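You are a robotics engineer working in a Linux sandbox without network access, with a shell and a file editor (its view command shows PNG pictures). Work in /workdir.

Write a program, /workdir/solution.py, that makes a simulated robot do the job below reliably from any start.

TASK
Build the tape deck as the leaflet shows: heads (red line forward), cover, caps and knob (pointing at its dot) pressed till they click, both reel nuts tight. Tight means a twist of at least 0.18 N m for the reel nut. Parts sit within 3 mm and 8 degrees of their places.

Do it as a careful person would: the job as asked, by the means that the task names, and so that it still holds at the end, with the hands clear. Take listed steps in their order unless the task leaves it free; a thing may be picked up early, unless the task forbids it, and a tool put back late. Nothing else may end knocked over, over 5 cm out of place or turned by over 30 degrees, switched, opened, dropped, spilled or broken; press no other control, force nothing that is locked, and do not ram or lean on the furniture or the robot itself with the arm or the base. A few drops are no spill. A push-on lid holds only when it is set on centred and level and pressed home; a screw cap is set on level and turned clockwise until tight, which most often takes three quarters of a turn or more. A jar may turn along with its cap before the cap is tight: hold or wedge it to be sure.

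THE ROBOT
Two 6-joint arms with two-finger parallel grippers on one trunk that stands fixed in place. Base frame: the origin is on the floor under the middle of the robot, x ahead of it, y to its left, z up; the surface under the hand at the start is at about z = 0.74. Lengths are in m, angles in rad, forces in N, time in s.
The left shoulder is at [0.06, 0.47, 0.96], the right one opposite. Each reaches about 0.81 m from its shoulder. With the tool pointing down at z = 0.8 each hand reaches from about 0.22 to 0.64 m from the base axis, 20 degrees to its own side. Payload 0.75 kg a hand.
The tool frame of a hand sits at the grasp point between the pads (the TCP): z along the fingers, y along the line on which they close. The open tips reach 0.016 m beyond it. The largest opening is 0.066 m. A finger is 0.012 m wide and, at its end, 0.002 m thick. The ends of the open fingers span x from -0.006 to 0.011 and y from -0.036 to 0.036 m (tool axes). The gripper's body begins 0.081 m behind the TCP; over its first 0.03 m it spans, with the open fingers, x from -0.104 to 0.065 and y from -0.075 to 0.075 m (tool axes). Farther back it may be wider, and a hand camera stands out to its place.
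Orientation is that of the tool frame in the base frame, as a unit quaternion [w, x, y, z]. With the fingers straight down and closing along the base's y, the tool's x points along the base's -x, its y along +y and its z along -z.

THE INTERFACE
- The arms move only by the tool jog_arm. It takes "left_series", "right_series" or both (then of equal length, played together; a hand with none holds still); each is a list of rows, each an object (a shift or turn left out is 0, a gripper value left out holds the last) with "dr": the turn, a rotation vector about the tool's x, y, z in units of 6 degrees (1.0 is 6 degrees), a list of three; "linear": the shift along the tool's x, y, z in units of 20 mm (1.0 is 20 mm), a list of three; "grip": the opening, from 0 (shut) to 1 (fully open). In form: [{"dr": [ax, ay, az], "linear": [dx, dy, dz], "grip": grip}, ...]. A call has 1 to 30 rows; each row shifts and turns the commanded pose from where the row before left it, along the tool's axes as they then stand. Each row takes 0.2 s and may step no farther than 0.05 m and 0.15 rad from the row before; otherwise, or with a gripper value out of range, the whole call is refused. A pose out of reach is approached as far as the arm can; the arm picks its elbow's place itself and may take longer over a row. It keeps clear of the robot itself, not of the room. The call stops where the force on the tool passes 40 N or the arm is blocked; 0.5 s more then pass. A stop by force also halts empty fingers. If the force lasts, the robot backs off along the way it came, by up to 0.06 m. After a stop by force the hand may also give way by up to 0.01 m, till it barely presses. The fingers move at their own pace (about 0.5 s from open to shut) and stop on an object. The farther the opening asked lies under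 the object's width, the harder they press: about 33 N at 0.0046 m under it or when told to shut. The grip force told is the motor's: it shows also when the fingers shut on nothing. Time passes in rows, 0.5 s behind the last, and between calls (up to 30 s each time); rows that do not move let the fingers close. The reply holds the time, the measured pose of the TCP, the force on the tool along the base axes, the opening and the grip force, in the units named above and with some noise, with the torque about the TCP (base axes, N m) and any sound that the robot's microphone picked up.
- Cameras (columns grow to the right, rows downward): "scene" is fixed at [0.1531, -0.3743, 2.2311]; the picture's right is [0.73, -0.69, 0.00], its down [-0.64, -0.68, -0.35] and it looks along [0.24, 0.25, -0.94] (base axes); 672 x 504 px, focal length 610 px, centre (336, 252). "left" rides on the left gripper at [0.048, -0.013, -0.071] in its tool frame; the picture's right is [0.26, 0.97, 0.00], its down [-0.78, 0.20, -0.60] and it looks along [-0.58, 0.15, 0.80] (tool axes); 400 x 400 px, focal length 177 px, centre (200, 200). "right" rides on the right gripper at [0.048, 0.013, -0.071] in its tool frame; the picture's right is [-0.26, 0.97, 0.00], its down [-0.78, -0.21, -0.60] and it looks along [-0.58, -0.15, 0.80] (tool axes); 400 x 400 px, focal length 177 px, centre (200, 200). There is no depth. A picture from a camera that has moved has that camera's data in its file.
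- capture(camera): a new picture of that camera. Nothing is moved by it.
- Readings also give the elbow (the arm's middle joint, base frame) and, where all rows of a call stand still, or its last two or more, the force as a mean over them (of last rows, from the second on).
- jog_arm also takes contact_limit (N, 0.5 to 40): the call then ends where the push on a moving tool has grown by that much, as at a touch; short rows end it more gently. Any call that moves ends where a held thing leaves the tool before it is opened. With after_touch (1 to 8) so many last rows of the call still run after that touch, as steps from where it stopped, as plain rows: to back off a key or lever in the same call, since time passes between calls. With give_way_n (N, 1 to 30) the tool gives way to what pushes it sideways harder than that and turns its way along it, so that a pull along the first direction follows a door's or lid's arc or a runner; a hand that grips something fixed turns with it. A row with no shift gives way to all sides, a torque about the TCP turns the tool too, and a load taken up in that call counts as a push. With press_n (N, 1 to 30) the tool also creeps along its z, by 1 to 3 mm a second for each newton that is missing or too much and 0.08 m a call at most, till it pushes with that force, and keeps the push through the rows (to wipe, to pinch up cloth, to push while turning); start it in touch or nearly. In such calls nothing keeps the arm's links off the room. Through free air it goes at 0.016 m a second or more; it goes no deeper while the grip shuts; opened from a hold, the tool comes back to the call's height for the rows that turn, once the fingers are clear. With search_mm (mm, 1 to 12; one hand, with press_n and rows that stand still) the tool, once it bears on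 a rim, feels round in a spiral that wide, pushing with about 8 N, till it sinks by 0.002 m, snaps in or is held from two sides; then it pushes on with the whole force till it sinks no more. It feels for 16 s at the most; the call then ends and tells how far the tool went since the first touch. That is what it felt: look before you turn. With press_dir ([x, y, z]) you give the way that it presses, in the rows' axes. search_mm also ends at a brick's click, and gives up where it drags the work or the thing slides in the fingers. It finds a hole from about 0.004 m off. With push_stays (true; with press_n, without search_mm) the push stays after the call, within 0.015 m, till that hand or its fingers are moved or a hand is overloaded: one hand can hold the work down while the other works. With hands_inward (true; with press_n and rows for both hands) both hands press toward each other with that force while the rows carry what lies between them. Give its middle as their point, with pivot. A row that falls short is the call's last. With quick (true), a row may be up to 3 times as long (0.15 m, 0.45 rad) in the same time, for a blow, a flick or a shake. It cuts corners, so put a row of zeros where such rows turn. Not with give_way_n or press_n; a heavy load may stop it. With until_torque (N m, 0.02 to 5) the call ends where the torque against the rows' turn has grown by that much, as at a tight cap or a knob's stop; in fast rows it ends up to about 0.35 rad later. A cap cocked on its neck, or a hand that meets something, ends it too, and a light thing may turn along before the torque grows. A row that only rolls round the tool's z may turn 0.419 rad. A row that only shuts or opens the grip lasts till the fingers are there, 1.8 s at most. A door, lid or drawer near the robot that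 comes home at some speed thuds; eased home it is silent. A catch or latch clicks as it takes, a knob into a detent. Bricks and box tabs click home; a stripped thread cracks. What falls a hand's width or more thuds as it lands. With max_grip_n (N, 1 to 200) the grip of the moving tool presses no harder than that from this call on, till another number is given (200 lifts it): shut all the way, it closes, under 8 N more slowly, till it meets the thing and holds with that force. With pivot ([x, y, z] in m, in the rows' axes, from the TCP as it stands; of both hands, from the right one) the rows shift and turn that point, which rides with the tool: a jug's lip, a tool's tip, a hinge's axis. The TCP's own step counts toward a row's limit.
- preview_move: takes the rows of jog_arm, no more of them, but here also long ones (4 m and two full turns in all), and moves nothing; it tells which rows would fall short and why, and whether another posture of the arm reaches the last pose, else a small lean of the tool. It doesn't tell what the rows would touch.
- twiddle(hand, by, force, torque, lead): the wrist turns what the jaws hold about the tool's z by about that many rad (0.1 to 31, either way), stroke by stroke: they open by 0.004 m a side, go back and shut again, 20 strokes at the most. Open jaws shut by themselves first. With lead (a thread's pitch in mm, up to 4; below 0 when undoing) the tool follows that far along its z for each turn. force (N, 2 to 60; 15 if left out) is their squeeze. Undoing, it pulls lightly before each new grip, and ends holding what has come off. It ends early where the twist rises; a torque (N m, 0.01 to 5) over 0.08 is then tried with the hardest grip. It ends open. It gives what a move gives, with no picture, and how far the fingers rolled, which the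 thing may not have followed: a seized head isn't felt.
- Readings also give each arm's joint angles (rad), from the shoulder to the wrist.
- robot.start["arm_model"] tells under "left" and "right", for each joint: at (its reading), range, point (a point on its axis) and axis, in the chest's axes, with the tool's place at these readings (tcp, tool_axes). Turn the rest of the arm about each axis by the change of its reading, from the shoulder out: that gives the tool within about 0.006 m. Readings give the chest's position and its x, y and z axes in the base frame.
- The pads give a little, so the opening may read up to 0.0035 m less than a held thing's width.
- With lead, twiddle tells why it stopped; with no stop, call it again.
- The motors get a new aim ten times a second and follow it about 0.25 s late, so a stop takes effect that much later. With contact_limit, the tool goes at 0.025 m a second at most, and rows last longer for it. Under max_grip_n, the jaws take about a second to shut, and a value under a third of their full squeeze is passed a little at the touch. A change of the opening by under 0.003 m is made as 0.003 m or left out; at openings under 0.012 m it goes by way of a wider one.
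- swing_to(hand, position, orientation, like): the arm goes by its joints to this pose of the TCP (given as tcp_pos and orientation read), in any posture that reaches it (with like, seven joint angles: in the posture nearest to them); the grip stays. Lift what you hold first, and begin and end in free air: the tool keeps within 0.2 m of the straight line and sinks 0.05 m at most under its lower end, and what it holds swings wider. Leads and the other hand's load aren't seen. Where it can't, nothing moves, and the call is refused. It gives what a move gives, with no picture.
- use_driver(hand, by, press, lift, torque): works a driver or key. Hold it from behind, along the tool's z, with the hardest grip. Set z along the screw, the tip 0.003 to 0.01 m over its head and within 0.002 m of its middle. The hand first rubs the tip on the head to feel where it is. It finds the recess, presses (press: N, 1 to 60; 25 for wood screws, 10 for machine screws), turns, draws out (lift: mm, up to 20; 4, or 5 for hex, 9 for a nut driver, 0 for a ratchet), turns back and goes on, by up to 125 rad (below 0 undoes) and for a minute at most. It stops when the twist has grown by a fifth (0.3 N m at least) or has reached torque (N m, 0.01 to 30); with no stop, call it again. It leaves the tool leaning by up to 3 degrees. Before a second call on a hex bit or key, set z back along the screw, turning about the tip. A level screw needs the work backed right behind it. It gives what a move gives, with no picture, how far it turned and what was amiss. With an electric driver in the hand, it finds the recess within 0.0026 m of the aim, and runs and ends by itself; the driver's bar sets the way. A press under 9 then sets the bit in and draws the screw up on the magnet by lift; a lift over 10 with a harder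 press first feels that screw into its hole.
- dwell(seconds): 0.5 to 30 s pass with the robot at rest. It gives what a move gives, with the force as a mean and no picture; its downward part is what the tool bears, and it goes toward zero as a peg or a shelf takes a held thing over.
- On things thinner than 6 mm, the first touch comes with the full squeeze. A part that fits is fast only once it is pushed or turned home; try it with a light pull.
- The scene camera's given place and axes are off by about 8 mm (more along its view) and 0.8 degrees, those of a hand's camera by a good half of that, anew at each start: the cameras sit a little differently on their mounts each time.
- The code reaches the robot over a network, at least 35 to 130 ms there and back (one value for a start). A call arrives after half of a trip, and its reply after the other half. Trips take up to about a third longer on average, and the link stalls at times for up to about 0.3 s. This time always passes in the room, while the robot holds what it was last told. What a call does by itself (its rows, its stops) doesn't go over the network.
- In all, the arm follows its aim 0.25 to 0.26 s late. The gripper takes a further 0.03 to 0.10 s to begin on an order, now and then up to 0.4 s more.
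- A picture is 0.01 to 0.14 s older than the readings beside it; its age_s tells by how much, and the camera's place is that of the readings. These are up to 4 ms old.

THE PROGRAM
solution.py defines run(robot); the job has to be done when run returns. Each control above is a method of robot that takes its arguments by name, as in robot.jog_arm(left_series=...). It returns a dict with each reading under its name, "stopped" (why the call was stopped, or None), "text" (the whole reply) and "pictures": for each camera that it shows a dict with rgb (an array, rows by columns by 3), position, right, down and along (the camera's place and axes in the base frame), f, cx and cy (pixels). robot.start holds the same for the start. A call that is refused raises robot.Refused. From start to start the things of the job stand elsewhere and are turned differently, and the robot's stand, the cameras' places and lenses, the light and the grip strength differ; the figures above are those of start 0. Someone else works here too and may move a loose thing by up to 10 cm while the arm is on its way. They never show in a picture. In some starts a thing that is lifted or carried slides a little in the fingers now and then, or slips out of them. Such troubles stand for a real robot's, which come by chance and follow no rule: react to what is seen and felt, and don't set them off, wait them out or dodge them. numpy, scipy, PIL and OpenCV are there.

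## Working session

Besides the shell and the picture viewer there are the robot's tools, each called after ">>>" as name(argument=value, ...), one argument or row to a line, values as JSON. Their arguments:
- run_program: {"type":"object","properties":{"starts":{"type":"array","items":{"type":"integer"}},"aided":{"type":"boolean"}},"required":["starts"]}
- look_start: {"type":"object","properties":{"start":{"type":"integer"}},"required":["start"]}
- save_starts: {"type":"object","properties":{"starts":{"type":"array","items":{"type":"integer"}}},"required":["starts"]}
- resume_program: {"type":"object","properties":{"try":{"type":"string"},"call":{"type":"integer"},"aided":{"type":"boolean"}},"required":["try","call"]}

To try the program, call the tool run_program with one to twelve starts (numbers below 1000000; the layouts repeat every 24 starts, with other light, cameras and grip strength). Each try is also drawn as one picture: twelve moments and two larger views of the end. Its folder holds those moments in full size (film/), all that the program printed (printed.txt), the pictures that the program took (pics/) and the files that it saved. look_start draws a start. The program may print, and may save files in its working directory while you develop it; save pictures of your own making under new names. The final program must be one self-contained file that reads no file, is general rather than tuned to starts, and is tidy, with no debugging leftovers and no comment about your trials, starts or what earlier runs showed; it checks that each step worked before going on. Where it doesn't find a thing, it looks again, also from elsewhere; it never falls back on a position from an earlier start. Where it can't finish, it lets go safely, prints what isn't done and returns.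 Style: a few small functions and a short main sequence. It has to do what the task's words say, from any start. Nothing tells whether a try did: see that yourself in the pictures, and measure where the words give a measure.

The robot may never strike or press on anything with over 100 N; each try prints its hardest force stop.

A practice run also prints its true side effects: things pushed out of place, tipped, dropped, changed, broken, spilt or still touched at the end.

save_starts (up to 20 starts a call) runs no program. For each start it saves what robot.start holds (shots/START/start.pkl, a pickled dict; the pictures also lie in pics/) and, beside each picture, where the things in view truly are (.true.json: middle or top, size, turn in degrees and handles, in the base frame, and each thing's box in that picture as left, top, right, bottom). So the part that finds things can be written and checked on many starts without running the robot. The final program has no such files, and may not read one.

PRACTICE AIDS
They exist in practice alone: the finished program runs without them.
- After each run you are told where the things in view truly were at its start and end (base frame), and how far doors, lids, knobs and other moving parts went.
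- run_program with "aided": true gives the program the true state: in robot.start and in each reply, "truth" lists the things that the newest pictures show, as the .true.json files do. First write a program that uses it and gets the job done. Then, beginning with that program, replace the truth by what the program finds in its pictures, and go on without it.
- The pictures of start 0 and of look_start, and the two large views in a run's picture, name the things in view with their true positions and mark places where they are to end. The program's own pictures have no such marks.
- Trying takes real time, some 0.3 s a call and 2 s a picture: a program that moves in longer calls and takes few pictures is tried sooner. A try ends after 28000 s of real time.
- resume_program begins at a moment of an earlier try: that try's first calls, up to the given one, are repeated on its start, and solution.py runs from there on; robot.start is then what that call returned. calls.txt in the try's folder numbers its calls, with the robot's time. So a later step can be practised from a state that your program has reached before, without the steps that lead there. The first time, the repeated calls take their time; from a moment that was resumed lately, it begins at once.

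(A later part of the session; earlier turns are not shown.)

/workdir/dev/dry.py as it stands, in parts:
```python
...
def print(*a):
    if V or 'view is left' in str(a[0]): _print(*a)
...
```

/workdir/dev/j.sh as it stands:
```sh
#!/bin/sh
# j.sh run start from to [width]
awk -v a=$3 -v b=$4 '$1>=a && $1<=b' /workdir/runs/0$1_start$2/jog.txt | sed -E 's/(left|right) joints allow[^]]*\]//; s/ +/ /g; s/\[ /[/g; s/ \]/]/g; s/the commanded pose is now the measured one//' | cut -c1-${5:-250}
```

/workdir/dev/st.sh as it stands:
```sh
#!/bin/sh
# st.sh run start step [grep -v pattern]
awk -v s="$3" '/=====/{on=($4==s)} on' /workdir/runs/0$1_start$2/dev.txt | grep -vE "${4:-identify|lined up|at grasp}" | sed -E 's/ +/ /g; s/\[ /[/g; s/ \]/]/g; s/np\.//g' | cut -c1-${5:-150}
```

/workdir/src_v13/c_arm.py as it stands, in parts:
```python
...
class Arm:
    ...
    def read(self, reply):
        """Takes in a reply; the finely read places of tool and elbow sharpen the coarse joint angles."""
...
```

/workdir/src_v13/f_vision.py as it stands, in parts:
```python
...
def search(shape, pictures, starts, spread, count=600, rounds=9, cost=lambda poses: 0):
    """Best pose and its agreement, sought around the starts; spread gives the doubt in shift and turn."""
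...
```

```bash
cd /workdir; python3 dev/sum.py 42; dev/st.sh 42 134 9 'orient|identify' 190
```

```text
132  0:213s seek seek m | 1:159s m slid m | 3:115s m push | 4:104s m push | 18:526s m m t 
133  0:173s seek m | 1:214s m !it does not go in m | 3:345s m m slid m slid push m slid | 18:376s seek m t 
134  1:325s drag drag seek drag m push | 3:121s seek m | 6:250s m | 8:255s m seek seek m | 9:1101s !there is no way to get at it seek seek !there is no way to get at it !there is no way to get at it seek !there is no way to get at it seek !there is no way to get at it seek seek seek seek seek !there is no way to get at it seek !there is no way to get at it seek seek !there is no way to get at it seek seek !there is no way to get at it seek !there is no way to get at it FAILED 
135  0:135s m m slid | 2:132s m slid m | 3:123s seek m | 4:192s m m m | 8:110s m slid m | 18:509s m !it has slipped out of the fing seek m m m t 
136  0:204s drag m m | 3:249s m m m m | 7:1101s seek !there is no way to get at it !there is no way to get at it !there is no way to get at it seek seek seek seek seek seek seek seek FAILED | 8:268s m 
137  0:147s m m slid | 2:134s m slid m | 4:111s m push | 8:782s m 
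138  1:238s m !it is no longer where it was seek m m | 8:356s seek seek seek m 
139  0:115s m slid | 4:414s seek seek seek m m 
140  1:163s m m push | 3:252s m m !the fingers did not close on i seek drag m | 8:102s drag m 
141  0:220s m !it is no longer where it was seek m m | 18:428s m t 
142  2:351s m slid m slid !the right hand has met somethi m push | 3:307s m m slid m m slid | 4:71s m slid | 5:174s m !it has slipped out of the fing seek m | 6:70s m slid | 9:82s m slid | 13:72s m slid | 15:92s m slid | 18:549s m m t t 
143  0:168s m m slid slid | 2:293s m !it has slipped out of the fing m slid m m push | 6:80s m slid | 8:581s seek seek drag seek m m | 12:61s m slid | 13:1101s m drag drag seek seek seek seek seek seek seek seek seek seek seek seek FAILED 
 792 1523 ===== 9 guide roller
 798 1531 inspected guide roller [324.27 -203.66 -65.21] -> guide roller [343.99 -195.35 -71.78] up [-0.53 -0.14 0.83] score 0.64
 798 1531 PRINT Trouble with the guide roller: there is no way to get at it.
 798 1531 TROUBLE there is no way to get at it
 801 1542 deck 1.00 [-0.43 0.03 -0. -0. 0. 0.29]
 808 1558 inspected guide roller [343.99 -195.35 -71.78] -> guide roller [343.67 -198.5 -69.43] up [-0.12 -0.53 0.84] score 0.18
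 814 1570 seek guide roller 3 [312 -201 -59] 0.56 [416 -190 -59] 0.55 [382 32 -59] 0.47 [372 16 -59] 0.45 [78 -195 -59] 0.41 [363 2 -59] 0.40
 820 1580 inspected guide roller [312.42 -201.58 -59.59] -> guide roller [326.15 -208.58 -59.64] up [0.17 0.69 0.71] score 0.51
 826 1587 inspected guide roller [326.15 -208.58 -59.64] -> pinch roller [325.14 -216.64 -55.94] up [-0.08 0.57 0.82] score 0.59
 832 1592 seek guide roller 3 [402 -205 -59] 0.56 [142 -84 13] 0.51 [310 -204 -61] 0.48 [250 -176 -59] 0.47 [352 -206 -61] 0.44 [286 -98 -59] 0.37
 838 1597 inspected guide roller [402.32 -205.57 -59.59] -> guide roller [413.83 -209.12 -64.04] up [-0.52 0.5 -0.69] score 0.68
 844 1602 inspected guide roller [413.83 -209.12 -64.04] -> guide roller [414.43 -210.18 -60.95] up [-0.15 0.79 -0.6] score 0.71
 844 1602 PRINT Trouble with the guide roller: there is no way to get at it.
 844 1602 TROUBLE there is no way to get at it
 846 1609 deck 1.00 [0.58 0.94 0. 0. -0. -0.46]
 852 1616 inspected guide roller [414.43 -210.18 -60.95] -> guide roller [412.65 -214.02 -55.4] up [0.17 0.79 0.58] score 0.71
 852 1616 PRINT Trouble with the guide roller: there is no way to get at it.
 852 1616 TROUBLE there is no way to get at it
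 854 1623 deck 1.00 [0.21 0.61 -0. -0. 0. 0.32]
 873 1666 seek guide roller 8 [303 -210 -63] 0.63 [128 -144 13] 0.62 [28 -163 14] 0.46 [257 216 -59] 0.43 [42 141 13] 0.36 [116 356 -13] 0.32
 879 1674 inspected guide roller [303.83 -210.31 -63.37] -> guide roller [320.86 -200.46 -67.2] up [-0.53 -0.04 0.84] score 0.55
 885 1679 inspected guide roller [320.86 -200.46 -67.2] -> guide roller [340.19 -197. -70.49] up [0.57 -0.12 0.81] score 0.55
 885 1679 PRINT Trouble with the guide roller: there is no way to get at it.
 885 1679 TROUBLE there is no way to get at it
 887 1687 deck 0.98 [1.07 0.69 -0. -0. 0. 0.26]
 908 1735 seek guide roller 8 [128 -145 13] 0.67 [299 -222 -61] 0.53 [172 262 -61] 0.48 [26 -163 14] 0.47 [42 142 13] 0.39 [-71 393 -61] 0.34
 915 1750 inspected guide roller [128.35 -145.48 13.3] -> guide roller [127.8 -147.14 1.48] up [0.23 0.97 -0.07] score 0.44
 921 1756 inspected guide roller [299.48 -222.76 -61.14] -> guide roller [312.44 -204.42 -60.31] up [-0.28 0.79 0.54] score 0.53
 927 1763 inspected guide roller [312.44 -204.42 -60.31] -> guide roller [331.08 -207.27 -63.9] up [0.12 0.55 0.83] score 0.63
 927 1763 PRINT Trouble with the guide roller: there is no way to get at it.
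 927 1763 TROUBLE there is no way to get at it
 930 1770 deck 1.00 [-0.09 0.31 -0. -0. 0. 0.26]
 948 1806 seek guide roller 8 [17 -164 14] 0.56 [128 -143 13] 0.54 [284 -224 -61] 0.42 [46 143 13] 0.40 [119 356 -15] 0.39 [-58 -182 -63] 0.28
 954 1819 inspected guide roller [17.69 -164.02 14.91] -> guide roller [16.77 -155.48 13.3] up [0. 1. 0.] score 0.15
 960 1831 inspected guide roller [128.41 -143.85 13.3] -> guide roller [127.82 -147.73 8.99] up [-0.35 0.93 0.06] score 0.40
 966 1839 inspected guide roller [284.56 -224.56 -61.14] -> guide roller [286.75 -208.56 -61.24] up [-0.54 0.62 0.57] score 0.24
 973 1855 inspected guide roller [46.06 143.87 13.3] -> guide roller [55.87 148.99 7.] up [0. 0. 1.] score 0.07
1010 1915 seek guide roller 18 [75 287 -59] 0.69 [20 1 7] 0.68 [128 143 13] 0.61 [129 -143 13] 0.61 [229 -188 -61] 0.53 [-215 -358 -61] 0.47
1018 1934 inspected guide roller [75.61 287.97 -59.59] -> guide roller [55.81 294.78 -23.31] up [-0.08 -0.45 0.89] score 0.38
1025 1953 inspected guide roller [20.22 1.29 7.] -> guide roller [20.2 0.75 7.] up [0. 0. 1.] score 0.50
1032 1969 inspected guide roller [128.67 143.61 13.3] -> guide roller [126.88 147.61 9.45] up [-0.36 0.93 -0.06] score 0.38
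1039 1986 inspected guide roller [229.15 -188.15 -61.14] -> guide roller [246.95 -187.95 -60.05] up [0.41 0.91 0.05] score 0.42
1077 2049 seek guide roller 18 [-137 129 14] 0.64 [19 0 7] 0.55 [-45 -151 13] 0.50 [-34 71 13] 0.45 [296 226 -61] 0.43 [300 -213 -61] 0.41
1084 2065 inspected guide roller [-137.62 129.43 14.91] -> guide roller [-124.29 146.59 10.44] up [0.46 0.8 0.38] score 0.36
1091 2082 inspected guide roller [-45.19 -151.61 13.3] -> guide roller [-46.82 -153.93 13.3] up [0. 1. 0.] score 0.22
1098 2099 inspected guide roller [-34.86 71.47 13.3] -> guide roller [-23.14 68.9 48.46] up [0. 1. 0.] score 0.15
1105 2117 inspected guide roller [296.34 226.89 -61.14] -> guide roller [295.43 210.77 -64.97] up [0.71 0.7 -0.05] score 0.32
1142 2167 seek guide roller 18 [121 291 -59] 0.78 [-156 384 -59] 0.52 [-159 360 -59] 0.37 [-73 -151 11] 0.35 [-101 12 48] 0.31 [-10 9 14] 0.31
1149 2181 inspected guide roller [121.47 291.45 -59.59] -> guide roller [134.49 299.54 -13.21] up [0. 1. 0.] score 0.30
1155 2195 inspected guide roller [-156.59 384.93 -59.59] -> guide roller [-158.35 394.9 -62.56] up [0.13 0.96 0.26] score 0.14
1161 2208 inspected guide roller [-159.05 360.41 -59.59] -> guide roller [-161.75 365.97 -65.72] up [-0.12 0.96 -0.25] score 0.07
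1168 2225 inspected guide roller [-73.8 -151.92 11.13] -> guide roller [-61.49 -153.95 13.3] up [0. 1. 0.] score 0.24
1187 2262 seek guide roller 8 [306 -209 -63] 0.64 [128 -145 13] 0.55 [29 -163 14] 0.46 [126 293 -15] 0.43 [102 252 -13] 0.38 [40 141 13] 0.35
1193 2272 inspected guide roller [306.64 -209.51 -63.37] -> guide roller [320.63 -202.95 -65.64] up [0.15 0.64 0.75] score 0.57
1199 2278 inspected guide roller [320.63 -202.95 -65.64] -> guide roller [340.07 -198.87 -69.08] up [0.13 0.54 0.83] score 0.56
1199 2278 PRINT Trouble with the guide roller: there is no way to get at it.
1199 2278 TROUBLE there is no way to get at it
1201 2286 deck 0.98 [0.52 0.68 -0. -0. 0. 1.78]
1221 2332 seek guide roller 8 [354 -215 -61] 0.66 [122 -146 11] 0.46 [25 -163 14] 0.43 [44 143 13] 0.42 [290 -222 -61] 0.41 [234 358 -47] 0.32
1227 2340 inspected guide roller [354.34 -215.15 -61.14] -> guide roller [364.47 -212.72 -58.79] up [0.04 0.67 0.74] score 0.57
1233 2345 inspected guide roller [364.47 -212.72 -58.79] -> guide roller [353.36 -214.26 -55.67] up [0.06 0.7 0.71] score 0.60
1233 2345 PRINT Trouble with the guide roller: there is no way to get at it.
1233 2345 TROUBLE there is no way to get at it
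1235 2351 deck 0.98 [0.62 0.53 -0. -0. 0. 0.54]
1254 2392 seek guide roller 8 [302 -209 -63] 0.65 [130 327 -15] 0.57 [128 -145 13] 0.54 [15 -163 14] 0.49 [42 143 13] 0.39 [256 209 -59] 0.39
1260 2400 inspected guide roller [302.45 -209.76 -63.37] -> guide roller [322.8 -203.35 -65.64] up [-0.1 0.55 -0.83] score 0.54
1266 2405 inspected guide roller [322.8 -203.35 -65.64] -> pinch roller [330.01 -211.79 -60.45] up [-0.05 0.55 0.83] score 0.66
1272 2410 seek guide roller 3 [356 -212 -61] 0.64 [263 -134 -59] 0.55 [405 -194 -61] 0.54 [249 -172 -59] 0.51 [300 -209 -61] 0.50
1278 2419 inspected guide roller [263.35 -134.68 -59.59] -> guide roller [251.11 -142.48 -56.21] up [-0.11 0.23 0.97] score 0.36
1284 2426 inspected guide roller [405.47 -194.43 -61.14] -> guide roller [411.54 -212.43 -56.34] up [-0.15 0.82 -0.55] score 0.72
1290 2430 inspected guide roller [411.54 -212.43 -56.34] -> guide roller [411.94 -215.28 -53.51] up [0.18 0.79 0.59] score 0.70
1290 2430 PRINT Trouble with the guide roller: there is no way to get at it.
1290 2430 TROUBLE there is no way to get at it
1292 2438 deck 1.00 [0.42 0.6 -0. -0. 0. 0.13]
1312 2485 seek guide roller 8 [298 -209 -63] 0.57 [129 -144 13] 0.54 [26 -163 14] 0.46 [114 265 -13] 0.40 [42 143 13] 0.37 [-52 -182 -63] 0.36
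1318 2492 inspected guide roller [298.61 -209.95 -63.37] -> guide roller [320.12 -206.07 -63.62] up [0.53 0.16 0.84] score 0.53
1324 2497 inspected guide roller [320.12 -206.07 -63.62] -> pinch roller [328.48 -214.57 -58.34] up [0.02 0.56 0.83] score 0.66
1330 2501 seek guide roller 3 [404 -208 -61] 0.62 [265 -131 -59] 0.56 [305 -210 -61] 0.55 [251 -168 -59] 0.53 [250 -95 -61] 0.45 [279 -208 -61] 0.35
1337 2521 inspected guide roller [265.5 -131.1 -59.59] -> guide roller [255.83 -141.28 -68.84] up [-0.07 0.38 0.92] score 0.25
1343 2528 inspected guide roller [305.56 -210.41 -61.14] -> guide roller [331.47 -211.09 -58.66] up [0.14 0.65 0.75] score 0.73
1349 2534 inspected guide roller [331.47 -211.09 -58.66] -> guide roller [340.53 -198.61 -70.43] up [-0.69 0.07 -0.72] score 0.58
1349 2534 PRINT Trouble with the guide roller: there is no way to get at it.
1349 2534 TROUBLE there is no way to get at it
1351 2541 deck 1.00 [-0.51 0.01 -0. -0. 0. 0.59]
1369 2577 seek guide roller 8 [129 -144 13] 0.79 [304 -210 -63] 0.69 [348 -214 -61] 0.63 [131 327 -15] 0.59 [127 277 -13] 0.49 [27 -163 14] 0.48
1376 2591 inspected guide roller [129.66 -144.7 13.3] -> guide roller [127. -146.67 13.3] up [0. 1. 0.] score 0.23
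1382 2597 inspected guide roller [304.78 -210.09 -63.37] -> guide roller [328.72 -204.63 -64.54] up [-0.13 0.64 -0.76] score 0.73
1388 2603 inspected guide roller [328.72 -204.63 -64.54] -> guide roller [337.34 -200.59 -68.38] up [-0.04 0.59 -0.81] score 0.67
1388 2603 PRINT Trouble with the guide roller: there is no way to get at it.
1388 2603 TROUBLE there is no way to get at it
1390 2611 deck 1.00 [-0.41 0.2 0. 0. -0. -0.67]
1393 2624 FAILED dev time limit
```

```bash
cd /workdir && dev/st.sh 42 134 8 'orient|identify' 190; echo; dev/st.sh 42 136 7 'orient|identify' 190 | head -70
```

```text
 663 1268 ===== 8 guide roller
 669 1285 inspected guide roller [190.98 -139.12 -67.51] -> guide roller [191.11 -139.26 -67.5] up [0. 0. 1.] score 1.14
 669 1285 move right tool z [0.26 -0. -0.97] x [0.97 -0.01 0.26] way [0. 0. 1.] cost 4.8
 671 1288 hover guide roller score 1.42 moved [0.19 0.24 0.]
 679 1300 at grasp, miss in tool [-1.72 0.69 0.25 -2.76 -7.32 -3.89]
 680 1300 gripped 24.4 of 26.6 miss in tool [-1.86 0.44 0.4 -2.37 -7. -0.2]
 682 1302 gauge 0.43 was 0.32 shift [-0.69 -0. 0.25] turn [0. -1.32 0.] w 24.4
 682 1302 next False [19.99 0. 7.] up [0. 0. 1.] tool z [0.26 -0. -0.97] cost 3.2
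 684 1304 gauge -0.02 was -0.20 shift [-0.79 0.01 1.44] turn [0. -3.88 0.] w 24.4
 688 1311 lined up True [0.3 0.6 4.61]
 689 1312 set down [0.34 1.05 0.81]
 698 1326 inspected guide roller [19.99 0. 7.] -> guide roller [20.15 1.3 7.] up [0. 0. 1.] score 0.47
 704 1336 seek guide roller 3 [-156 380 -59] 0.63 [-120 231 -61] 0.60 [20 0 7] 0.55 [-116 -31 14] 0.53 [-160 347 -59] 0.51 [11 143 14] 0.51
 712 1354 inspected guide roller [-156.43 380.93 -59.59] -> guide roller [-159.41 395.3 -62.28] up [0.42 0.88 0.22] score 0.10
 718 1366 inspected guide roller [-120.81 231.45 -61.14] -> guide roller [-109.73 228.6 -69.59] up [-0.2 0.96 -0.2] score 0.03
 725 1383 inspected guide roller [20.42 0.88 7.] -> guide roller [20.13 0.74 7.] up [0. 0. 1.] score 0.48
 731 1396 inspected guide roller [-116.53 -31.22 14.91] -> guide roller [-123.5 -31.35 9.35] up [-0.53 0.77 0.36] score 0.32
 749 1436 seek guide roller 8 [307 -209 -63] 0.73 [128 -145 13] 0.54 [126 294 -15] 0.46 [21 -163 14] 0.44 [44 143 13] 0.37 [67 469 -63] 0.33
 755 1446 inspected guide roller [307.45 -209.74 -63.37] -> guide roller [324.27 -203.66 -65.21] up [0.47 0.46 0.75] score 0.57
 761 1458 inspected guide roller [46.7 -364.4 -67.51] -> guide roller [46.64 -364.28 -67.5] up [0. 0. 1.] score 1.07
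 761 1458 move right tool z [0.43 -0.43 -0.79] x [0.57 -0.56 0.61] way [0. 0. 1.] cost 1.3
 764 1468 hover guide roller score 0.87 moved [-0.33 -0.19 0.]
 771 1478 at grasp, miss in tool [-0.45 0.37 -0.25 2.5 -4.49 -4.44]
 772 1479 gripped 23.7 of 26.6 miss in tool [-0.36 0.2 0.52 0.87 3.15 1.33]
 774 1480 gauge 0.66 was 0.56 shift [0.34 -0.02 0.38] turn [0. -0.04 0.] w 23.7
 774 1480 next True [-40. 138. 17.] up [0. 0. 1.] tool z [0.47 0.39 -0.79] cost 0.5
 776 1484 gauge 0.23 was -0.00 shift [0.14 0.01 2.74] turn [0. -0.45 0.] w 23.3
 779 1488 lined up True [0.03 -0.05 29.48]
 780 1495 searched False [-0.42 -0.78 0.82] sank
 780 1495 pressed False [-0.42 -0.78 0.82] [-1.8, -3.0, 1.6]
 788 1513 examined guide roller [0.51 -0.28 0.17 0. 0. 0.] score 0.44
 792 1523 deck 0.98 [-0.62 -0. -0. -0. 0. 1.45]

 540 1082 ===== 7 spacer
 547 1100 inspected spacer [237.42 361.68 -69.5] -> spacer [229.29 374.27 -66.35] up [0. 1. 0.] score -0.17
 553 1107 seek spacer 3 [156 317 -67] 0.79 [255 170 -66] 0.65 [384 242 -65] 0.46 [283 133 -64] 0.36 [2 296 -64] 0.36 [299 100 -64] 0.34
 559 1115 inspected spacer [156.69 317.65 -67.01] -> spacer [157.82 319.04 -69.5] up [0. 0. 1.] score 0.70
 565 1122 inspected spacer [157.82 319.04 -69.5] -> spacer [157.37 319.18 -69.5] up [0. 0. 1.] score 0.73
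 565 1122 PRINT Trouble with the spacer: there is no way to get at it.
 565 1122 TROUBLE there is no way to get at it
 568 1131 deck 1.00 [0.14 0.26 -0. -0. 0. 0.38]
 575 1143 inspected spacer [157.37 319.18 -69.5] -> spacer [157.81 319.05 -69.5] up [0. 0. 1.] score 0.63
 575 1143 PRINT Trouble with the spacer: there is no way to get at it.
 575 1143 TROUBLE there is no way to get at it
 578 1152 deck 1.00 [0.11 0.27 -0. -0. 0. 1.18]
 585 1164 inspected spacer [157.81 319.05 -69.5] -> spacer [157.96 319.16 -69.5] up [0. 0. 1.] score 0.61
 585 1164 PRINT Trouble with the spacer: there is no way to get at it.
 585 1164 TROUBLE there is no way to get at it
 588 1173 deck 1.00 [0.21 0.45 -0. -0. 0. 0.4]
 606 1208 seek spacer 8 [-18 380 -64] 0.38 [-47 384 -52] 0.37 [31 -296 -65] 0.34 [69 -265 -65] 0.27 [158 318 -69] 0.26 [-16 308 -64] 0.25
 614 1231 inspected spacer [-18.02 380.14 -64.96] -> spacer [-15.08 369.04 -65.53] up [0.73 0.67 0.09] score 0.30
 620 1241 inspected spacer [-47.11 384.52 -52.96] -> spacer [-43.2 371.16 -56.54] up [0.25 0.94 0.25] score 0.16
 629 1266 inspected spacer [31.99 -296.3 -65.73] -> spacer [23.41 -302.4 -21.5] up [0. 0. 1.] score 0.00
 635 1275 inspected spacer [69.43 -265.53 -65.73] -> spacer [64.44 -258.25 -18.35] up [0. 1. 0.] score 0.06
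 676 1351 seek spacer 18 [25 -302 -65] 0.51 [-125 195 -54] 0.49 [-30 197 -53] 0.48 [130 69 8] 0.45 [-16 221 -65] 0.43 [130 -11 8] 0.40
 684 1375 inspected spacer [-125.5 195.2 -54.35] -> spacer [-128.61 198.08 -67.55] up [0.26 0.96 -0.05] score 0.19
 690 1386 inspected spacer [-30.52 197.01 -53.73] -> spacer [-17.85 195.52 -66.35] up [0. 1. 0.] score 0.05
 698 1407 inspected spacer [130.39 69.36 8.15] -> spacer [129.4 55.73 7.61] up [0.18 0.98 -0.05] score 0.17
 706 1428 inspected spacer [-16.76 221.51 -65.73] -> spacer [-18.7 231.59 -66.35] up [0. 1. 0.] score 0.16
 748 1507 seek spacer 18 [130 -155 8] 0.46 [157 319 -67] 0.43 [-123 113 8] 0.37 [130 91 8] 0.37 [87 376 -65] 0.34 [130 38 8] 0.34
 754 1521 inspected spacer [130.17 -155.02 8.15] -> spacer [140.33 -152.09 3.08] up [-0.17 0.89 0.43] score 0.14
 761 1538 inspected spacer [-123.22 113.6 8.77] -> spacer [-127.24 124.59 5.19] up [0.64 0.67 0.38] score 0.20
 768 1555 inspected spacer [130.76 91.35 8.15] -> spacer [139.45 80.17 3.77] up [0.14 0.99 0.08] score 0.10
 776 1567 inspected spacer [87.48 376.07 -65.73] -> spacer [85.8 370.37 -68.47] up [-0.05 0.44 0.89] score 0.29
 817 1640 seek spacer 18 [32 -492 -65] 0.80 [-173 -212 -69] 0.51 [-139 -162 -66] 0.38 [130 106 8] 0.36 [157 319 -67] 0.33 [79 -257 -17] 0.29
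 823 1653 inspected spacer [32.39 -492.27 -65.73] -> pinch roller [33.94 -489.53 -67.5] up [0. 0. 1.] score 1.63
 829 1665 inspected spacer [-173.45 -212.52 -69.5] -> cap [-171.84 -211.77 -68.] up [0. 0. 1.] score 1.31
 835 1678 inspected spacer [-139.98 -162.66 -66.35] -> spacer [-130.2 -154.23 -61.62] up [-0.5 0.87 -0.04] score 0.16
 841 1692 inspected spacer [130.49 106.77 8.15] -> spacer [129.67 117.22 15.02] up [-0.08 0.8 0.6] score 0.07
 859 1729 seek spacer 8 [156 314 -65] 0.51 [-47 380 -64] 0.48 [-22 384 -52] 0.39 [32 -295 -65] 0.30 [-15 305 -64] 0.29 [-17 339 -52] 0.27
 867 1750 inspected spacer [-47.43 380.09 -64.96] -> spacer [-55.07 367.17 -54.35] up [0. 1. 0.] score 0.05
 873 1761 inspected spacer [-22.49 384.66 -52.96] -> spacer [-15.16 367.06 -62.4] up [-0.76 0.64 0.1] score 0.30
 880 1779 inspected spacer [32.49 -295.39 -65.73] -> spacer [33.56 -294.52 -69.12] up [-0.5 0.27 0.82] score 0.17
 887 1796 inspected spacer [-15.72 305.71 -64.96] -> spacer [-16.16 310.8 -66.45] up [0.27 0.96 0.03] score 0.24
 931 1879 seek spacer 18 [26 -302 -65] 0.45 [-125 195 -54] 0.44 [-129 -215 -52] 0.36 [-55 198 -52] 0.35 [-132 -410 -66] 0.26 [-16 369 -66] 0.12
 940 1903 inspected spacer [-125.92 195.85 -54.35] -> spacer [-128.7 198.81 -66.35] up [0. 1. 0.] score 0.07
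 948 1919 inspected spacer [-129.82 -215.88 -52.96] -> spacer [-126.12 -217.04 -66.35] up [0. 1. 0.] score 0.28
 955 1936 inspected spacer [-55.11 198.3 -52.96] -> spacer [-49.28 196.82 -66.35] up [0. 1. 0.] score 0.08
 963 1955 inspected spacer [-132.17 -410.44 -66.35] -> spacer [-132.84 -409.71 -62.74] up [-0.13 0.93 0.34] score 0.15
1004 2034 seek spacer 18 [-127 165 8] 0.51 [157 319 -67] 0.49 [-97 161 9] 0.43 [-136 -152 9] 0.33 [62 149 9] 0.31 [92 149 9] 0.30
1011 2050 inspected spacer [-127.71 165.26 8.77] -> spacer [-122.53 157.95 8.15] up [0. 1. 0.] score 0.19
1017 2062 inspected spacer [-97.83 161.42 9.54] -> spacer [-96.63 156.99 8.15] up [0. 1. 0.] score 0.14
1024 2079 inspected spacer [-136.29 -152.22 9.54] -> spacer [-129.64 -150.02 8.15] up [0. 1. 0.] score 0.18
1030 2091 inspected spacer [62.08 149.88 9.54] -> spacer [60.57 155.54 8.15] up [0. 1. 0.] score -0.09
1070 2154 seek spacer 18 [159 319 -67] 0.81 [-120 126 8] 0.63 [-98 -58 8] 0.43 [-99 161 9] 0.25
1077 2171 inspected spacer [-120.25 126.9 8.15] -> spacer [-110.99 126.45 8.15] up [0. 1. 0.] score 0.06
1082 2183 FAILED dev time limit
```

```bash
cd /workdir && dev/st.sh 42 143 13 'orient|identify' 190 | head -60
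```

```text
1090 2090 ===== 13 cap
1096 2099 inspected cap [-39.18 -367.29 -55.98] -> cap [-40.12 -366.55 -55.96] up [0. 0. 1.] score 1.12
1096 2099 move right tool z [-0. -0. -1.] x [0.75 0.66 -0.] way [0. 0. 1.] cost 0.6
1099 2109 hover cap score 1.17 moved [-0.42 -0.73 0.]
1105 2118 at grasp, miss in tool [-0.95 -0.18 0.52 1.97 -4.17 2.4]
1106 2119 gripped 14.5 of 15.6 miss in tool [-1.3 0.05 0.61 0.68 -5.52 3.69]
1108 2120 gauge 0.63 was 0.49 shift [-0.27 0. 0.76] turn [0. -6.35 0.] w 14.5
1108 2120 next True [-92. -94. 30.5] up [0. 0. 1.] tool z [0. 0. -1.] cost 0.8
1110 2125 gauge 0.70 was 0.59 shift [-0.08 -0. 1.18] turn [0. -3.93 0.] w 14.5
1116 2134 lined up False [2.56 2.17 15.33]
1117 2143 searched False [8.42 6.55 -0.41] sank
1119 2147 pressed False [9.57 6.62 -1.48] [-1.2, -0.9, 2.5]
1126 2157 examined cap [-1.34 -3.48 -7.14 180. 0. 0.] score -0.07
1128 2161 deck 0.99 [-0.15 -0.36 0. 0. -0. 0.59]
1134 2173 inspected cap [-92. -94. 30.5] -> cap [-80.26 -88.28 23.14] up [0.08 0.4 0.91] score 0.56
1134 2173 drag right tool z [0.1 -0.08 -0.99] x [0.76 -0.64 0.13] at [-2.43 -2.43 9.05] by [25.98 15. 0.] cost 0.1
1141 2188 dragged [23.71 11.29 -16.88] [-2.4, -1.5, -0.2] [-0.04, 0.03, -0.03]
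1147 2200 deck 0.99 [0.02 -0.15 0. 0. -0. 0.57]
1153 2212 inspected cap [-56.55 -76.99 23.14] -> cap [-74.38 -82.17 9.32] up [0.06 1. -0.03] score 0.63
1153 2212 drag right tool z [0.08 0.1 -0.99] x [-0.64 -0.76 -0.13] at [0. 3.43 7.95] by [30. 0. 0.] cost 0.2
1161 2230 dragged [27.55 -2.26 -11.4] [-3.0, -1.4, 0.2] [-0.03, 0.02, 0.0]
1166 2239 deck 0.99 [-0.19 0.08 -0. -0. 0. -1.67]
1172 2251 inspected cap [-46.83 -84.42 9.32] -> cap [-54.04 -76.39 7.8] up [0. -1. -0.] score -0.28
1178 2262 seek cap 3 [-36 173 9] 1.32 [-17 296 -64] 0.99 [-73 -83 7] 0.71
1185 2279 inspected cap [-36.77 173.75 9.8] -> cap [-48.74 177.99 -66.7] up [0. 1. 0.] score -0.14
1192 2294 inspected cap [-17.19 296.58 -64.7] -> cap [-26.25 296.59 -64.35] up [0.2 0.96 0.17] score -0.17
1200 2313 inspected cap [-73.76 -83.63 7.8] -> cap [-74.72 -82.87 8.07] up [-0.47 -0.88 0.06] score 0.42
1219 2351 seek cap 8
1261 2436 seek cap 18 [4 -159 8] 1.30 [-39 302 -52] 1.03 [-73 -83 8] 1.02
1269 2452 inspected cap [4.1 -159.1 8.78] -> cap [-3.64 -168.28 7.8] up [0. -1. -0.] score -0.13
1276 2470 inspected cap [-39.82 302.59 -52.3] -> cap [-45.27 298.35 -54.62] up [0. 1. 0.] score -0.07
1317 2549 seek cap 18 [-72 -82 7] 0.27
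1357 2618 seek cap 18 [-74 -84 7] 0.99
1377 2661 seek cap 8
1417 2743 seek cap 18 [10 -161 8] 1.29 [-40 299 -64] 1.07 [-73 -83 8] 1.00
1423 2754 inspected cap [10.18 -161.55 8.78] -> cap [22.21 -155.47 7.8] up [0. -1. -0.] score -0.22
1430 2772 inspected cap [-40.09 299.83 -64.7] -> cap [-44.72 290.45 -54.62] up [0. 1. 0.] score -0.03
1438 2791 inspected cap [-73.75 -83.63 8.78] -> cap [-74.39 -83.27 8.35] up [0.45 -0.89 0.04] score 0.41
1478 2865 seek cap 18 [-75 -77 7] 0.41
1519 2935 seek cap 18 [-73 -84 7] 1.02
1538 2978 seek cap 8
1580 3063 seek cap 18 [9 -160 8] 1.36 [-73 -83 9] 0.97
1586 3074 inspected cap [9.13 -160.99 8.78] -> cap [3.02 -168.19 7.8] up [0. -1. -0.] score -0.17
1592 3087 inspected cap [-73.91 -83.08 9.8] -> cap [-73.73 -83.12 7.8] up [0. -1. -0.] score 0.33
1632 3161 seek cap 18 [-73 -83 7] 0.44
1648 3191 FAILED dev time limit
```

```bash
cd /workdir && cat > dev/t_ins.py <<'EOF'
import glob,re,sys,numpy as np
rows=[]
for d in sorted(glob.glob('runs/031*')+glob.glob('runs/038*')+glob.glob('runs/041*')+glob.glob('runs/042*')+glob.glob('runs/04[3-9]*')):
    try: L=open(d+'/dev.txt').read().split('\n')
    except: continue
    kind=None
    for i,l in enumerate(L):
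        m=re.search(r'===== (\d+) (.*)',l)
        if m: kind=m.group(2)
        if ' searched ' in l:
            v=lambda s: np.array(re.search(r'\[(.*?)\]',s).group(1).split(),float)
            lu=L[i-1]; s=v(l); click='True' in l; p=None; nxt=None
            for k in L[i+1:i+6]:
                if ' pressed ' in k and p is None and nxt is None: p=v(k); click|='True' in k
                if nxt is None and re.search(' (examined|lined up|gauge|TROUBLE) ',k): nxt=k
            res='?'
            if nxt and 'examined' in nxt:
                e=v(nxt); sc=float(nxt.split('score')[1]); res='ok' if sc>.22 and np.hypot(*e[:2])<4 else 'BAD'
            elif nxt: res='retry' if 'TROUBLE' not in nxt else 'trouble'
            rows.append((d[5:],l.split()[0],kind,'True' in lu,v(lu),s,p,click,res))
print(len(rows))
import collections
print(collections.Counter((r[2],r[-1]) for r in rows))
print('line-up false',sum(not r[3] for r in rows))
for r in rows:
    if r[-1]!='ok' or np.hypot(*r[5][:2])>4.5 or np.hypot(*r[4][:2])>2: print(*r[:4],np.round(r[4],1),np.round(r[5],1),None if r[6] is None else np.round(r[6],1),*r[7:])
EOF
python3 dev/t_ins.py | cut -c1-170; dev/j.sh 42 143 1111 1119 200
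```

```text
692
Counter({('cap', 'ok'): 113, ('spacer', 'ok'): 111, ('guide roller', 'ok'): 75, ('reel table', 'ok'): 75, ('cover', 'ok'): 48, ('record head', 'ok'): 39, ('play head', 'o
line-up false 248
031_start100 461 spacer False [ 2.6  1.6 40. ] [ 0.1  0.5 31.5] None False retry
031_start101 291 play head False [ 0.8  0.4 13.4] [ 1.2 -2.2  4.8] [ 0.8 -6.4  0.6] False BAD
031_start101 329 play head True [ 0.  -0.1 12.9] [3.8 6.6 1.2] [ 4.4  7.  -2.9] False BAD
031_start104 296 cover False [ 0.9 -2.3 41.1] [ 1.4 -1.4  2.6] [ 2.2 -3.7 -3.8] True ok
031_start109 496 spacer True [-0.5 -0.4 37.6] [-9.7  3.3  0.7] [-9.7  3.3  0.7] False BAD
031_start109 776 reel table True [-0.3  0.2 41.9] [ 2.  -4.5 37.7] None False retry
031_start111 121 erase head True [ 0.   0.5 12.6] [0.5 1.3 5.9] None False retry
031_start111 499 spacer False [ 0.5  2.  38.6] [1.4 0.1 0.5] [1.4 0.1 0.5] False ok
031_start111 567 guide roller False [-0.2  2.7 30.7] [0.6 0.5 0.4] [0.6 0.5 0.4] False ok
031_start96 634 spacer False [ 1.6  0.5 38.5] [ 1.5 -1.2 23.9] [ 1.3 -1.4 23.6] False trouble
031_start96 670 guide roller False [-0.9 -1.8 26.6] [1.9 0.8 0.5] [1.9 0.8 0.5] False ok
031_start96 1509 empty reel False [ 0.8  1.9 27.4] [ -0.8   0.  -15.7] [ -0.8   0.  -15.7] False ok
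031_start98 156 record head False [ 0.5  1.2 13.8] [1.2 1.8 6.7] None False retry
031_start98 165 record head True [-0.6  0.  12. ] [ 0.9 -4.   4.2] [ 0.5 -4.1  3.4] False BAD
031_start98 270 record head False [ 0.8  0.9 13.8] [0.9 1.2 5.1] None False retry
031_start98 828 spacer False [ 2.5  1.  40.2] [-0.2  0.4  0.7] [-0.2  0.4  0.7] False ok
038_start107 340 cover False [-1.2  0.2 34.3] [1.7 7.9 4.9] [ 3.8  9.  -1.9] False BAD
038_start107 626 spacer False [-2.2  0.9 36.1] [0.7 0.2 0.2] [0.7 0.2 0.2] False ok
038_start107 1168 reel table False [ 1.9 -2.3 41.8] [ 1.2 -0.2  0.2] [ 1.2 -0.2  0.2] False ok
038_start107 1293 empty reel False [ 0.4  1.  26.2] [ 8.6 10.4 11.6] [ 9.2  9.6 11.8] False BAD
038_start110 126 erase head False [-1.  -2.8 12.4] [-0.2 -1.7  0.6] [-0.1  2.4 -3.3] True ok
038_start110 670 spacer False [ 2.8  6.  41.3] [ 3.4 11.4 30.7] None False retry
038_start110 1000 reel table False [-0.6  2.5 41.2] [0.1 1.  1. ] [0.1 1.  1. ] False ok
038_start112 361 cover True [-0.4  0.5 34.6] [2.1 4.3 3.1] [3.9 1.  3. ] False BAD
038_start114 359 knob False [-0.6  2.  11.4] [0.8 0.8 2. ] [0.5 1.2 2.7] False ok
038_start115 95 erase head True [-0.2 -0.2 13.2] [-0.1 -2.5  5.9] None False retry
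038_start117 121 erase head True [ 0.1  0.2 13.2] [1.1 1.4 5.8] None False retry
038_start117 622 cap False [ 0.9  0.6 15.4] [-7.   5.8  1.2] [-10.1   9.2  -3.3] False BAD
038_start118 770 knob True [ 0.2  0.  16.2] [ 1.4  0.8 10.6] None False retry
038_start119 200 record head False [ 2.5  1.9 17.7] [-0.  -1.2  4.2] [-0.1 -0.5 -1.1] True ok
038_start119 359 cover False [-1.1  1.1 32.5] [ 1.8 -5.3  4.9] [ 1.9 -7.6  4.3] False ok
038_start119 552 cover False [ 1.5  1.4 38.7] [ 1.3 -0.1  2.7] [ 1.7  0.8 -0.6] True ok
038_start119 920 guide roller False [ 1.6  3.3 31.6] [0.8 0.3 0.7] [0.8 0.3 0.7] False ok
038_start119 1153 reel table False [-0.6  2.6 37.7] [-0.3 -0.4  0.6] [-0.3 -0.4  0.6] False ok
041_start123 400 cover False [-1.1  0.4 34.4] [ 2.6 -6.8  4.7] [ 3.7 -9.3  3.5] False BAD
041_start123 638 spacer False [ 2.5 -0.8 41.4] [ 0.9 -0.8  1.4] [ 0.9 -0.8  1.4] False ok
041_start123 934 cap False [-0.4  2.3 14. ] [0.7 0.9 1.7] None True ok
041_start123 1080 reel table False [ 2.1 -2.6 45. ] [ 1.9  3.4 27.9] [ 2.   3.2 28.1] False ok
041_start125 335 play head False [ 4.3  1.1 17.3] [ 5.1 -3.6  8.7] None False retry
041_start125 382 cover False [-0.8  2.4 27.4] [ 3. -4. -0.] [ 2.5 -7.  -9.2] True ok
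041_start125 501 spacer False [ 2.2  1.6 39.2] [-0.5 -1.6 -0.1] [-0.5 -1.6 -0.1] False ok
041_start128 718 cap False [ 1.9  1.8 15.7] [ 1.  -0.1  1.6] None True ok
041_start128 954 empty reel True [-0.5  0.3 26.7] [1.3 9.7 6.4] [0.2 7.9 6.9] False BAD
041_start129 296 cover True [-0.3 -0.7 34.2] [ 2.9 -4.6  4.1] [ 3.8 -9.7  2.9] False ok
041_start129 343 cover True [ 0.6  0.  34.3] [0.5 7.5 7. ] [ 3.   8.3 -3.8] False BAD
041_start129 430 cover True [-0.2 -0.3 34.4] [0.4 5.  6.4] [ 2.4  6.8 -2.1] False BAD
041_start129 470 cover False [ 1.  1. 36.] [1.4 7.2 5.1] [ 3.6  9.  -2.2] False ok
041_start129 567 cover True [-0.4  0.7 35.5] [0.9 7.7 5.9] [ 2.9  9.5 -2.3] False BAD
041_start131 350 cover True [ 0.1 -0.5 34.1] [1.6 5.8 3.8] [ 2.9  6.3 -2.8] False ok
042_start132 228 record head False [ 2.5 -0.9 15.6] [0.6 1.2 4.8] [ 0.1  1.4 -2.6] True ok
042_start132 332 cover True [-0.3  0.4 15.9] [ 4.5 -1.5  1.6] [ 4.1 -4.7 -7.7] False ok
042_start132 391 knob False [ 1.1 -1.8 13.3] [0.2 0.9 0. ] [0.2 1.3 0.6] False ok
042_start132 682 cap False [-0.7 -2.9 10. ] [1.3 1.  1.5] [ 3.3  2.5 -2.8] True ok
042_start133 130 erase head False [ 1.6 -1.9 13.9] [-0.7 -0.2  4.2] [-0.3 -0.6 -0.3] True ok
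042_start133 168 record head False [ 1.1  0.6 13.5] [ 0.3 -0.1  4.9] [-0.4  0.7  6.3] False retry
042_start133 177 record head True [-0.2 -0.4 14.4] [ 0.7 -1.9  3.9] [ 1.  -0.6  8.6] False retry
042_start133 188 record head False [0.2 1.4 6.5] [0.2 0.6 2.5] [ 2.3  1.3 10.8] False retry
042_start133 318 cover False [ 4.1  3.4 21.1] [ 7.6 -1.3  6.4] [ 9.8 -1.4 -0.2] False BAD
042_start133 358 cover False [ 1.  -1.2 15.5] [1.8 0.8 4.4] [4.7 2.1 0.1] False BAD
042_start133 395 cover False [ 3.   1.3 16. ] [0.2 0.8 4.2] [2.  1.5 3. ] False ok
042_start134 252 record head True [ 0.4  0.4 12.8] [-1.   1.1  5.8] None False retry
042_start136 359 cover True [ 0.3  0.8 14.5] [ 3.  -3.8  3.5] [ 4.5 -5.3  1.1] False BAD
042_start137 467 spacer False [-2.7 -0.6 36.1] [0.4 0.4 0.1] [0.4 0.4 0.1] False ok
042_start137 1261 reel table False [-1.7 -1.5 38.8] [-0.4 -0.9  0.7] [-0.4 -0.9  0.7] False ok
042_start138 282 play head False [ 2.2 -0.1 14.2] [0.1 1.2 3.2] [-0.7  1.  -0.8] True ok
042_start138 323 cover False [ 0.3 -2.8 19. ] [ 1.1 -0.4  0.2] [ 3.2 -2.5 -8.6] True ok
042_start138 392 spacer False [-1.2  1.6 37.1] [ 1.  -0.6  0.3] [ 1.  -0.6  0.3] False ok
042_start138 492 spacer False [ 2.1  1.3 34.9] [ 1.  -0.3 -0. ] [ 1.  -0.3 -0. ] False ok
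042_start139 93 erase head False [ 0.6 -0.  13.4] [-3.9 12.4  8.8] None False retry
042_start141 850 empty reel True [-0.1 -0.4 25.7] [ 2.4 -3.4 22.1] None False retry
042_start142 164 record head False [-1.5  0.2 11.7] [1.9 4.  5.6] None False retry
042_start142 251 play head True [-0.7  0.4 13.1] [ 0.7 -0.6  5.5] None False retry
042_start142 258 play head True [-0.3  0.6 13. ] [0.4 1.9 4.8] [0.1 1.8 7.7] False retry
042_start142 380 cover False [ 1.2 -0.6 17.7] [ 4.9 -3.1  1.2] [ 6.8 -5.9 -2.9] False BAD
042_start142 456 cover False [-0.6  1.3 21. ] [3.1 7.6 3.9] [3.1 8.7 1.8] False BAD
042_start142 811 guide roller False [-0.8 -2.7 25.5] [-0.2  1.4 -0.6] [-0.2  1.4 -0.6] False ok
042_start143 1048 cap False [ 2.2 -1.  12.9] [1.5 1.  2. ] None True ok
042_start143 1117 cap False [ 2.6  2.2 15.3] [ 8.4  6.6 -0.4] [ 9.6  6.6 -1.5] False BAD
042_start143 1674 reel table False [ 2.6 -2.4 45.6] [-1.  -0.3 28.9] [-1.2 -0.3 19.2] False ok
042_start143 1797 empty reel False [ 2.6 -4.4 30.8] [-2.3  4.1 21.8] None False retry
042_start143 1806 empty reel False [-2.6 -1.3 21.7] [-0.6  0.7  0. ] [-0.6  0.7  0. ] False ok
1111 2126.1 r follow 3 q [684 475 1533 -87 1129 752] tip [-87.58 -91.79 43.76] w 14.5 F [0.6, 0.9, -0.6] T [-0.03, 0.04, 0.04] G 32.7 | 
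1112 2127.7 r settle 5 q [688 469 1551 -86 1121 756] tip [-91.71 -92.51 42.13] w 14.5 F [1.4, 0.2, 1.5] T [0.01, 0.04, 0.03] G 32.8 | 
1113 2129.3 r settle 5 q [682 467 1560 -86 1118 754] tip [-91.97 -96.23 40.19] w 14.5 F [0.8, -0.2, 1.0] T [-0.02, 0.06, 0.0] G 32.8 | 
1114 2130.9 r settle 5 q [685 465 1560 -81 1119 754] tip [-93.49 -94.56 41.13] w 14.5 F [0.7, 0.8, 1.0] T [0.01, 0.06, -0.01] G 33.4 | 
1115 2132.5 r settle 5 q [683 477 1553 -89 1129 754] tip [-92.36 -97.05 37.85] w 14.5 F [-2.1, -1.3, 0.9] T [0.03, 0.05, 0.01] G 32.6 | 
1116 2134.1 r settle 5 q [683 476 1536 -82 1125 750] tip [-88.06 -91.8 42.61] w 14.5 F [-0.7, -0.1, 1.2] T [0.0, 0.06, 0.03] G 33.1 | 
1117 2143.0 r press 2 {'press_n': 10, 'search_mm': 4} stopped in row 2 (right hand): it sank and bears again, or is held from two sides;  q [683 510 1537 -85 1072 764] tip [-82.15 -87.41 26.88] w 14.5
1118 2146.4 r press 14 {'press_n': np.float64(25.56234220229262)} q [684 478 1601 -91 975 769] tip [-80.55 -86.76 25.28] w 14.6 F [-3.6, -2.1, 30.8] T [-0.17, 0.32, -0.01] G 32.8 | 
1119 2147.3 r ease_off 1 {'contact_limit': 0.5} stopped in row 1 (right hand): the force on the tool changed by as much as was asked; the commanded pose now lies on the row's line, as far along as the
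```

```bash
cd /workdir && ls -d runs/039* runs/040*; for d in runs/039* runs/040*; do echo == $d; grep -v -E "orient|identify" $d/dev.txt | cut -c1-170 | grep -E "reel|gripped|searched|pressed|TROUBLE|set down|=====" | head -40; done
```

```text
runs/039_start112
runs/040_start112
== runs/039_start112
1744  3620 ===== 19 reel nut
1750  3632 inspected reel nut [ -61.74 -446.53  -60.5 ] -> reel nut [ -62.91 -433.38  -63.68] up [0.46 0.89 0.05] score -0.10
1756  3641 seek reel nut 3 [-145 -104  -60] 0.42 [  28 -162  -59] 0.32 [  47 -164  -59] 0.32 [ 119 -164  -59] 0.28
1762  3653 inspected reel nut [-145.09 -104.32  -60.5 ] -> reel nut [-130.06  -99.24  -55.58] up [0.51 0.79 0.35] score -0.04
1768  3666 inspected reel nut [  28.56 -162.88  -59.1 ] -> reel nut [  41.89 -164.08   11.24] up [0.03 0.53 0.85] score 0.17
1774  3675 inspected reel nut [  47.86 -164.95  -59.1 ] -> reel nut [  52.29 -179.47   15.24] up [0.02 0.53 0.85] score 0.04
1780  3685 inspected reel nut [ 119.63 -164.31  -59.1 ] -> reel nut [ 110.23 -164.76   11.04] up [-0.05  0.52  0.85] score 0.10
1782  3688 seek reel nut 1
1823  3760 seek reel nut 18 [  46 -164  -59] 0.43
1864  3832 seek reel nut 18 [ 89 -57   9] 1.15 [127 161 -57] 0.26 [-102  178  -57] 0.08
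1870  3846 inspected reel nut [ 89.7  -57.87   9.  ] -> reel nut [ 89.97 -56.74   9.  ] up [ 0.  0. -1.] score 1.05
1876  3859 inspected reel nut [ 89.97 -56.74   9.  ] -> reel nut [ 90.03 -56.72   9.  ] up [ 0.  0. -1.] score 1.04
1882  3870 inspected empty reel [ 58.82 -80.06  21.45] -> empty reel [ 58.28 -79.71  21.66] up [0. 0. 1.] score 1.31
1884  3877 hover empty reel score 1.35 moved [-0.49 -0.19  0.  ]
1892  3888 gripped 40.3 of 42.0 miss in tool [-0.42 -0.22 -0.25  0.69  2.07 -1.87]
1903  3904 set down [-0.35  0.32 -1.12]
1912  3920 inspected reel nut [ 90.03 -56.72   9.  ] -> reel nut [ 90.23 -57.66   9.  ] up [ 0.  0. -1.] score 1.27
1914  3927 hover reel nut score 0.85 moved [-2.15 -0.31  0.  ]
1923  3939 gripped 26.6 of 28.0 miss in tool [ 0.15 -1.39 -0.24  5.86  3.03  5.36]
1932  3954 set down [0.54 1.2  1.7 ]
1941  3967 inspected empty reel [ 195.  -240.   -68.5] -> empty reel [ 195.35 -239.54  -68.5 ] up [0. 0. 1.] score 1.44
1943  3969 hover empty reel score 1.37 moved [ 0.39 -0.17  0.  ]
1949  3977 gripped 39.7 of 42.0 miss in tool [-0.25 -1.   -0.68  4.71 -1.53 -1.34]
1959  4010 searched False [-0.87  3.44 13.26] sank
1961  4014 pressed False [-1.68  3.15 12.9 ] [-1.3, -0.5, 1.1]
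1968  4022 examined empty reel [ -0.07   0.25   1.01   0.     0.   114.68] score 1.08
1974  4033 inspected reel nut [105. -30.  14.] -> reel nut [101.67 -31.98  13.08] up [ 0.49 -0.87  0.06] score 0.56
1980  4046 inspected empty reel [ 57.93 -79.75  23.01] -> empty reel [ 57.95 -79.41  21.66] up [0. 0. 1.] score 1.05
1983  4055 hover empty reel score 1.08 moved [-0.3   0.54  0.  ]
1994  4074 gripped 32.6 of 42.0 miss in tool [ 1.46 -2.31 -5.95 -4.38  5.84 -6.78]
1996  4077 PRINT Trouble with the reel nut: the fingers did not close on it properly.
1996  4077 TROUBLE the fingers did not close on it properly
2006  4091 inspected empty reel [ 57.65 -78.88  21.66] -> empty reel [ 58.12 -79.1   21.66] up [0. 0. 1.] score 1.01
2009  4100 hover empty reel score 0.99 moved [-0.33  0.21  0.  ]
2015  4108 gripped 40.6 of 42.0 miss in tool [-0.24  0.2   0.44  1.02  0.28  4.76]
2026  4126 searched False [ 0.11  1.04 -0.55] sank
2026  4126 pressed False [ 0.11  1.04 -0.55] [0.0, -0.7, 1.8]
2033  4134 examined empty reel [ 0.2   0.09  0.88  0.    0.   82.9 ] score 1.05
2035  4138 seek reel nut 1
2075  4210 seek reel nut 18 [106 -28  14] 0.56 [  37 -168  -57] 0.25
== runs/040_start112
1744  3620 ===== 19 reel nut
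1750  3632 inspected reel nut [ -61.74 -446.53  -60.5 ] -> reel nut [ -62.59 -433.35  -63.87] up [-0.18  0.98  0.06] score -0.12
1756  3641 seek reel nut 3 [-155 -134  -60] 0.51 [-143 -108  -60] 0.43
1762  3652 inspected reel nut [-155.68 -134.13  -60.5 ] -> reel nut [-147.17 -134.95  -52.1 ] up [-0.45  0.88 -0.16] score 0.01
1768  3666 inspected reel nut [-143.65 -108.17  -60.5 ] -> reel nut [-148.69  -98.3   -58.57] up [0.02 0.93 0.36] score -0.10
1770  3669 seek reel nut 1
1811  3745 seek reel nut 18
1851  3817 seek reel nut 18 [ 89 -58   9] 1.12
1857  3831 inspected reel nut [ 89.31 -58.16   9.  ] -> reel nut [ 90.18 -56.91   9.  ] up [ 0.  0. -1.] score 1.03
1863  3843 inspected reel nut [ 90.18 -56.91   9.  ] -> reel nut [ 89.91 -56.75   9.  ] up [ 0.  0. -1.] score 1.04
1869  3854 inspected empty reel [ 58.82 -80.06  21.45] -> empty reel [ 58.49 -79.75  21.66] up [0. 0. 1.] score 1.31
1871  3858 hover empty reel score 1.39 moved [-0.74  0.92  0.  ]
1880  3871 gripped 39.7 of 42.0 miss in tool [-2.51  0.38 -0.84  2.95 -1.21 -0.67]
1888  3885 set down [-0.41 -0.16 -1.35]
1897  3900 inspected reel nut [ 89.91 -56.75   9.  ] -> reel nut [ 91.75 -58.54   9.  ] up [ 0.  0. -1.] score 1.26
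1918  3937 inspected empty reel [ 195.  -240.   -68.5] -> empty reel [ 194.61 -239.8   -68.5 ] up [0. 0. 1.] score 1.49
1920  3939 hover empty reel score 1.37 moved [0.44 0.05 0.  ]
1926  3946 gripped 40.3 of 42.0 miss in tool [-1.34 -0.49  0.    0.77 -3.14 -0.09]
1937  3966 searched False [ 0.12  0.23 13.04] sank
1939  3970 pressed False [-0.09  0.41 13.24] [-1.4, 0.0, 3.1]
1946  3978 examined empty reel [ 0.14  0.3  -0.52  0.    0.   98.32] score 1.36
1952  3988 inspected reel nut [ 145.49 -123.16    9.  ] -> reel nut [ 155.72 -121.1   -60.5 ] up [ 0. -1. -0.] score -0.13
1958  3995 seek reel nut 3 [224 -78 -65] 1.35
1964  4007 inspected reel nut [224.15 -78.31 -65.5 ] -> reel nut [224.36 -78.3  -65.5 ] up [0. 0. 1.] score 1.23
1970  4017 inspected reel nut [224.36 -78.3  -65.5 ] -> reel nut [224.11 -78.1  -65.5 ] up [0. 0. 1.] score 1.24
1972  4019 hover reel nut score 1.15 moved [ 0.59 -0.09  0.  ]
1981  4032 gripped 26.6 of 28.0 miss in tool [-0.1   1.17 -0.36  0.88 -5.04  2.29]
1998  4057 examined reel nut [-0.    0.31 -1.15  0.    0.    0.  ] score 1.41
2104  4357 examined reel nut [-0.55  0.75 -7.63  0.    0.    0.  ] score 1.34
```

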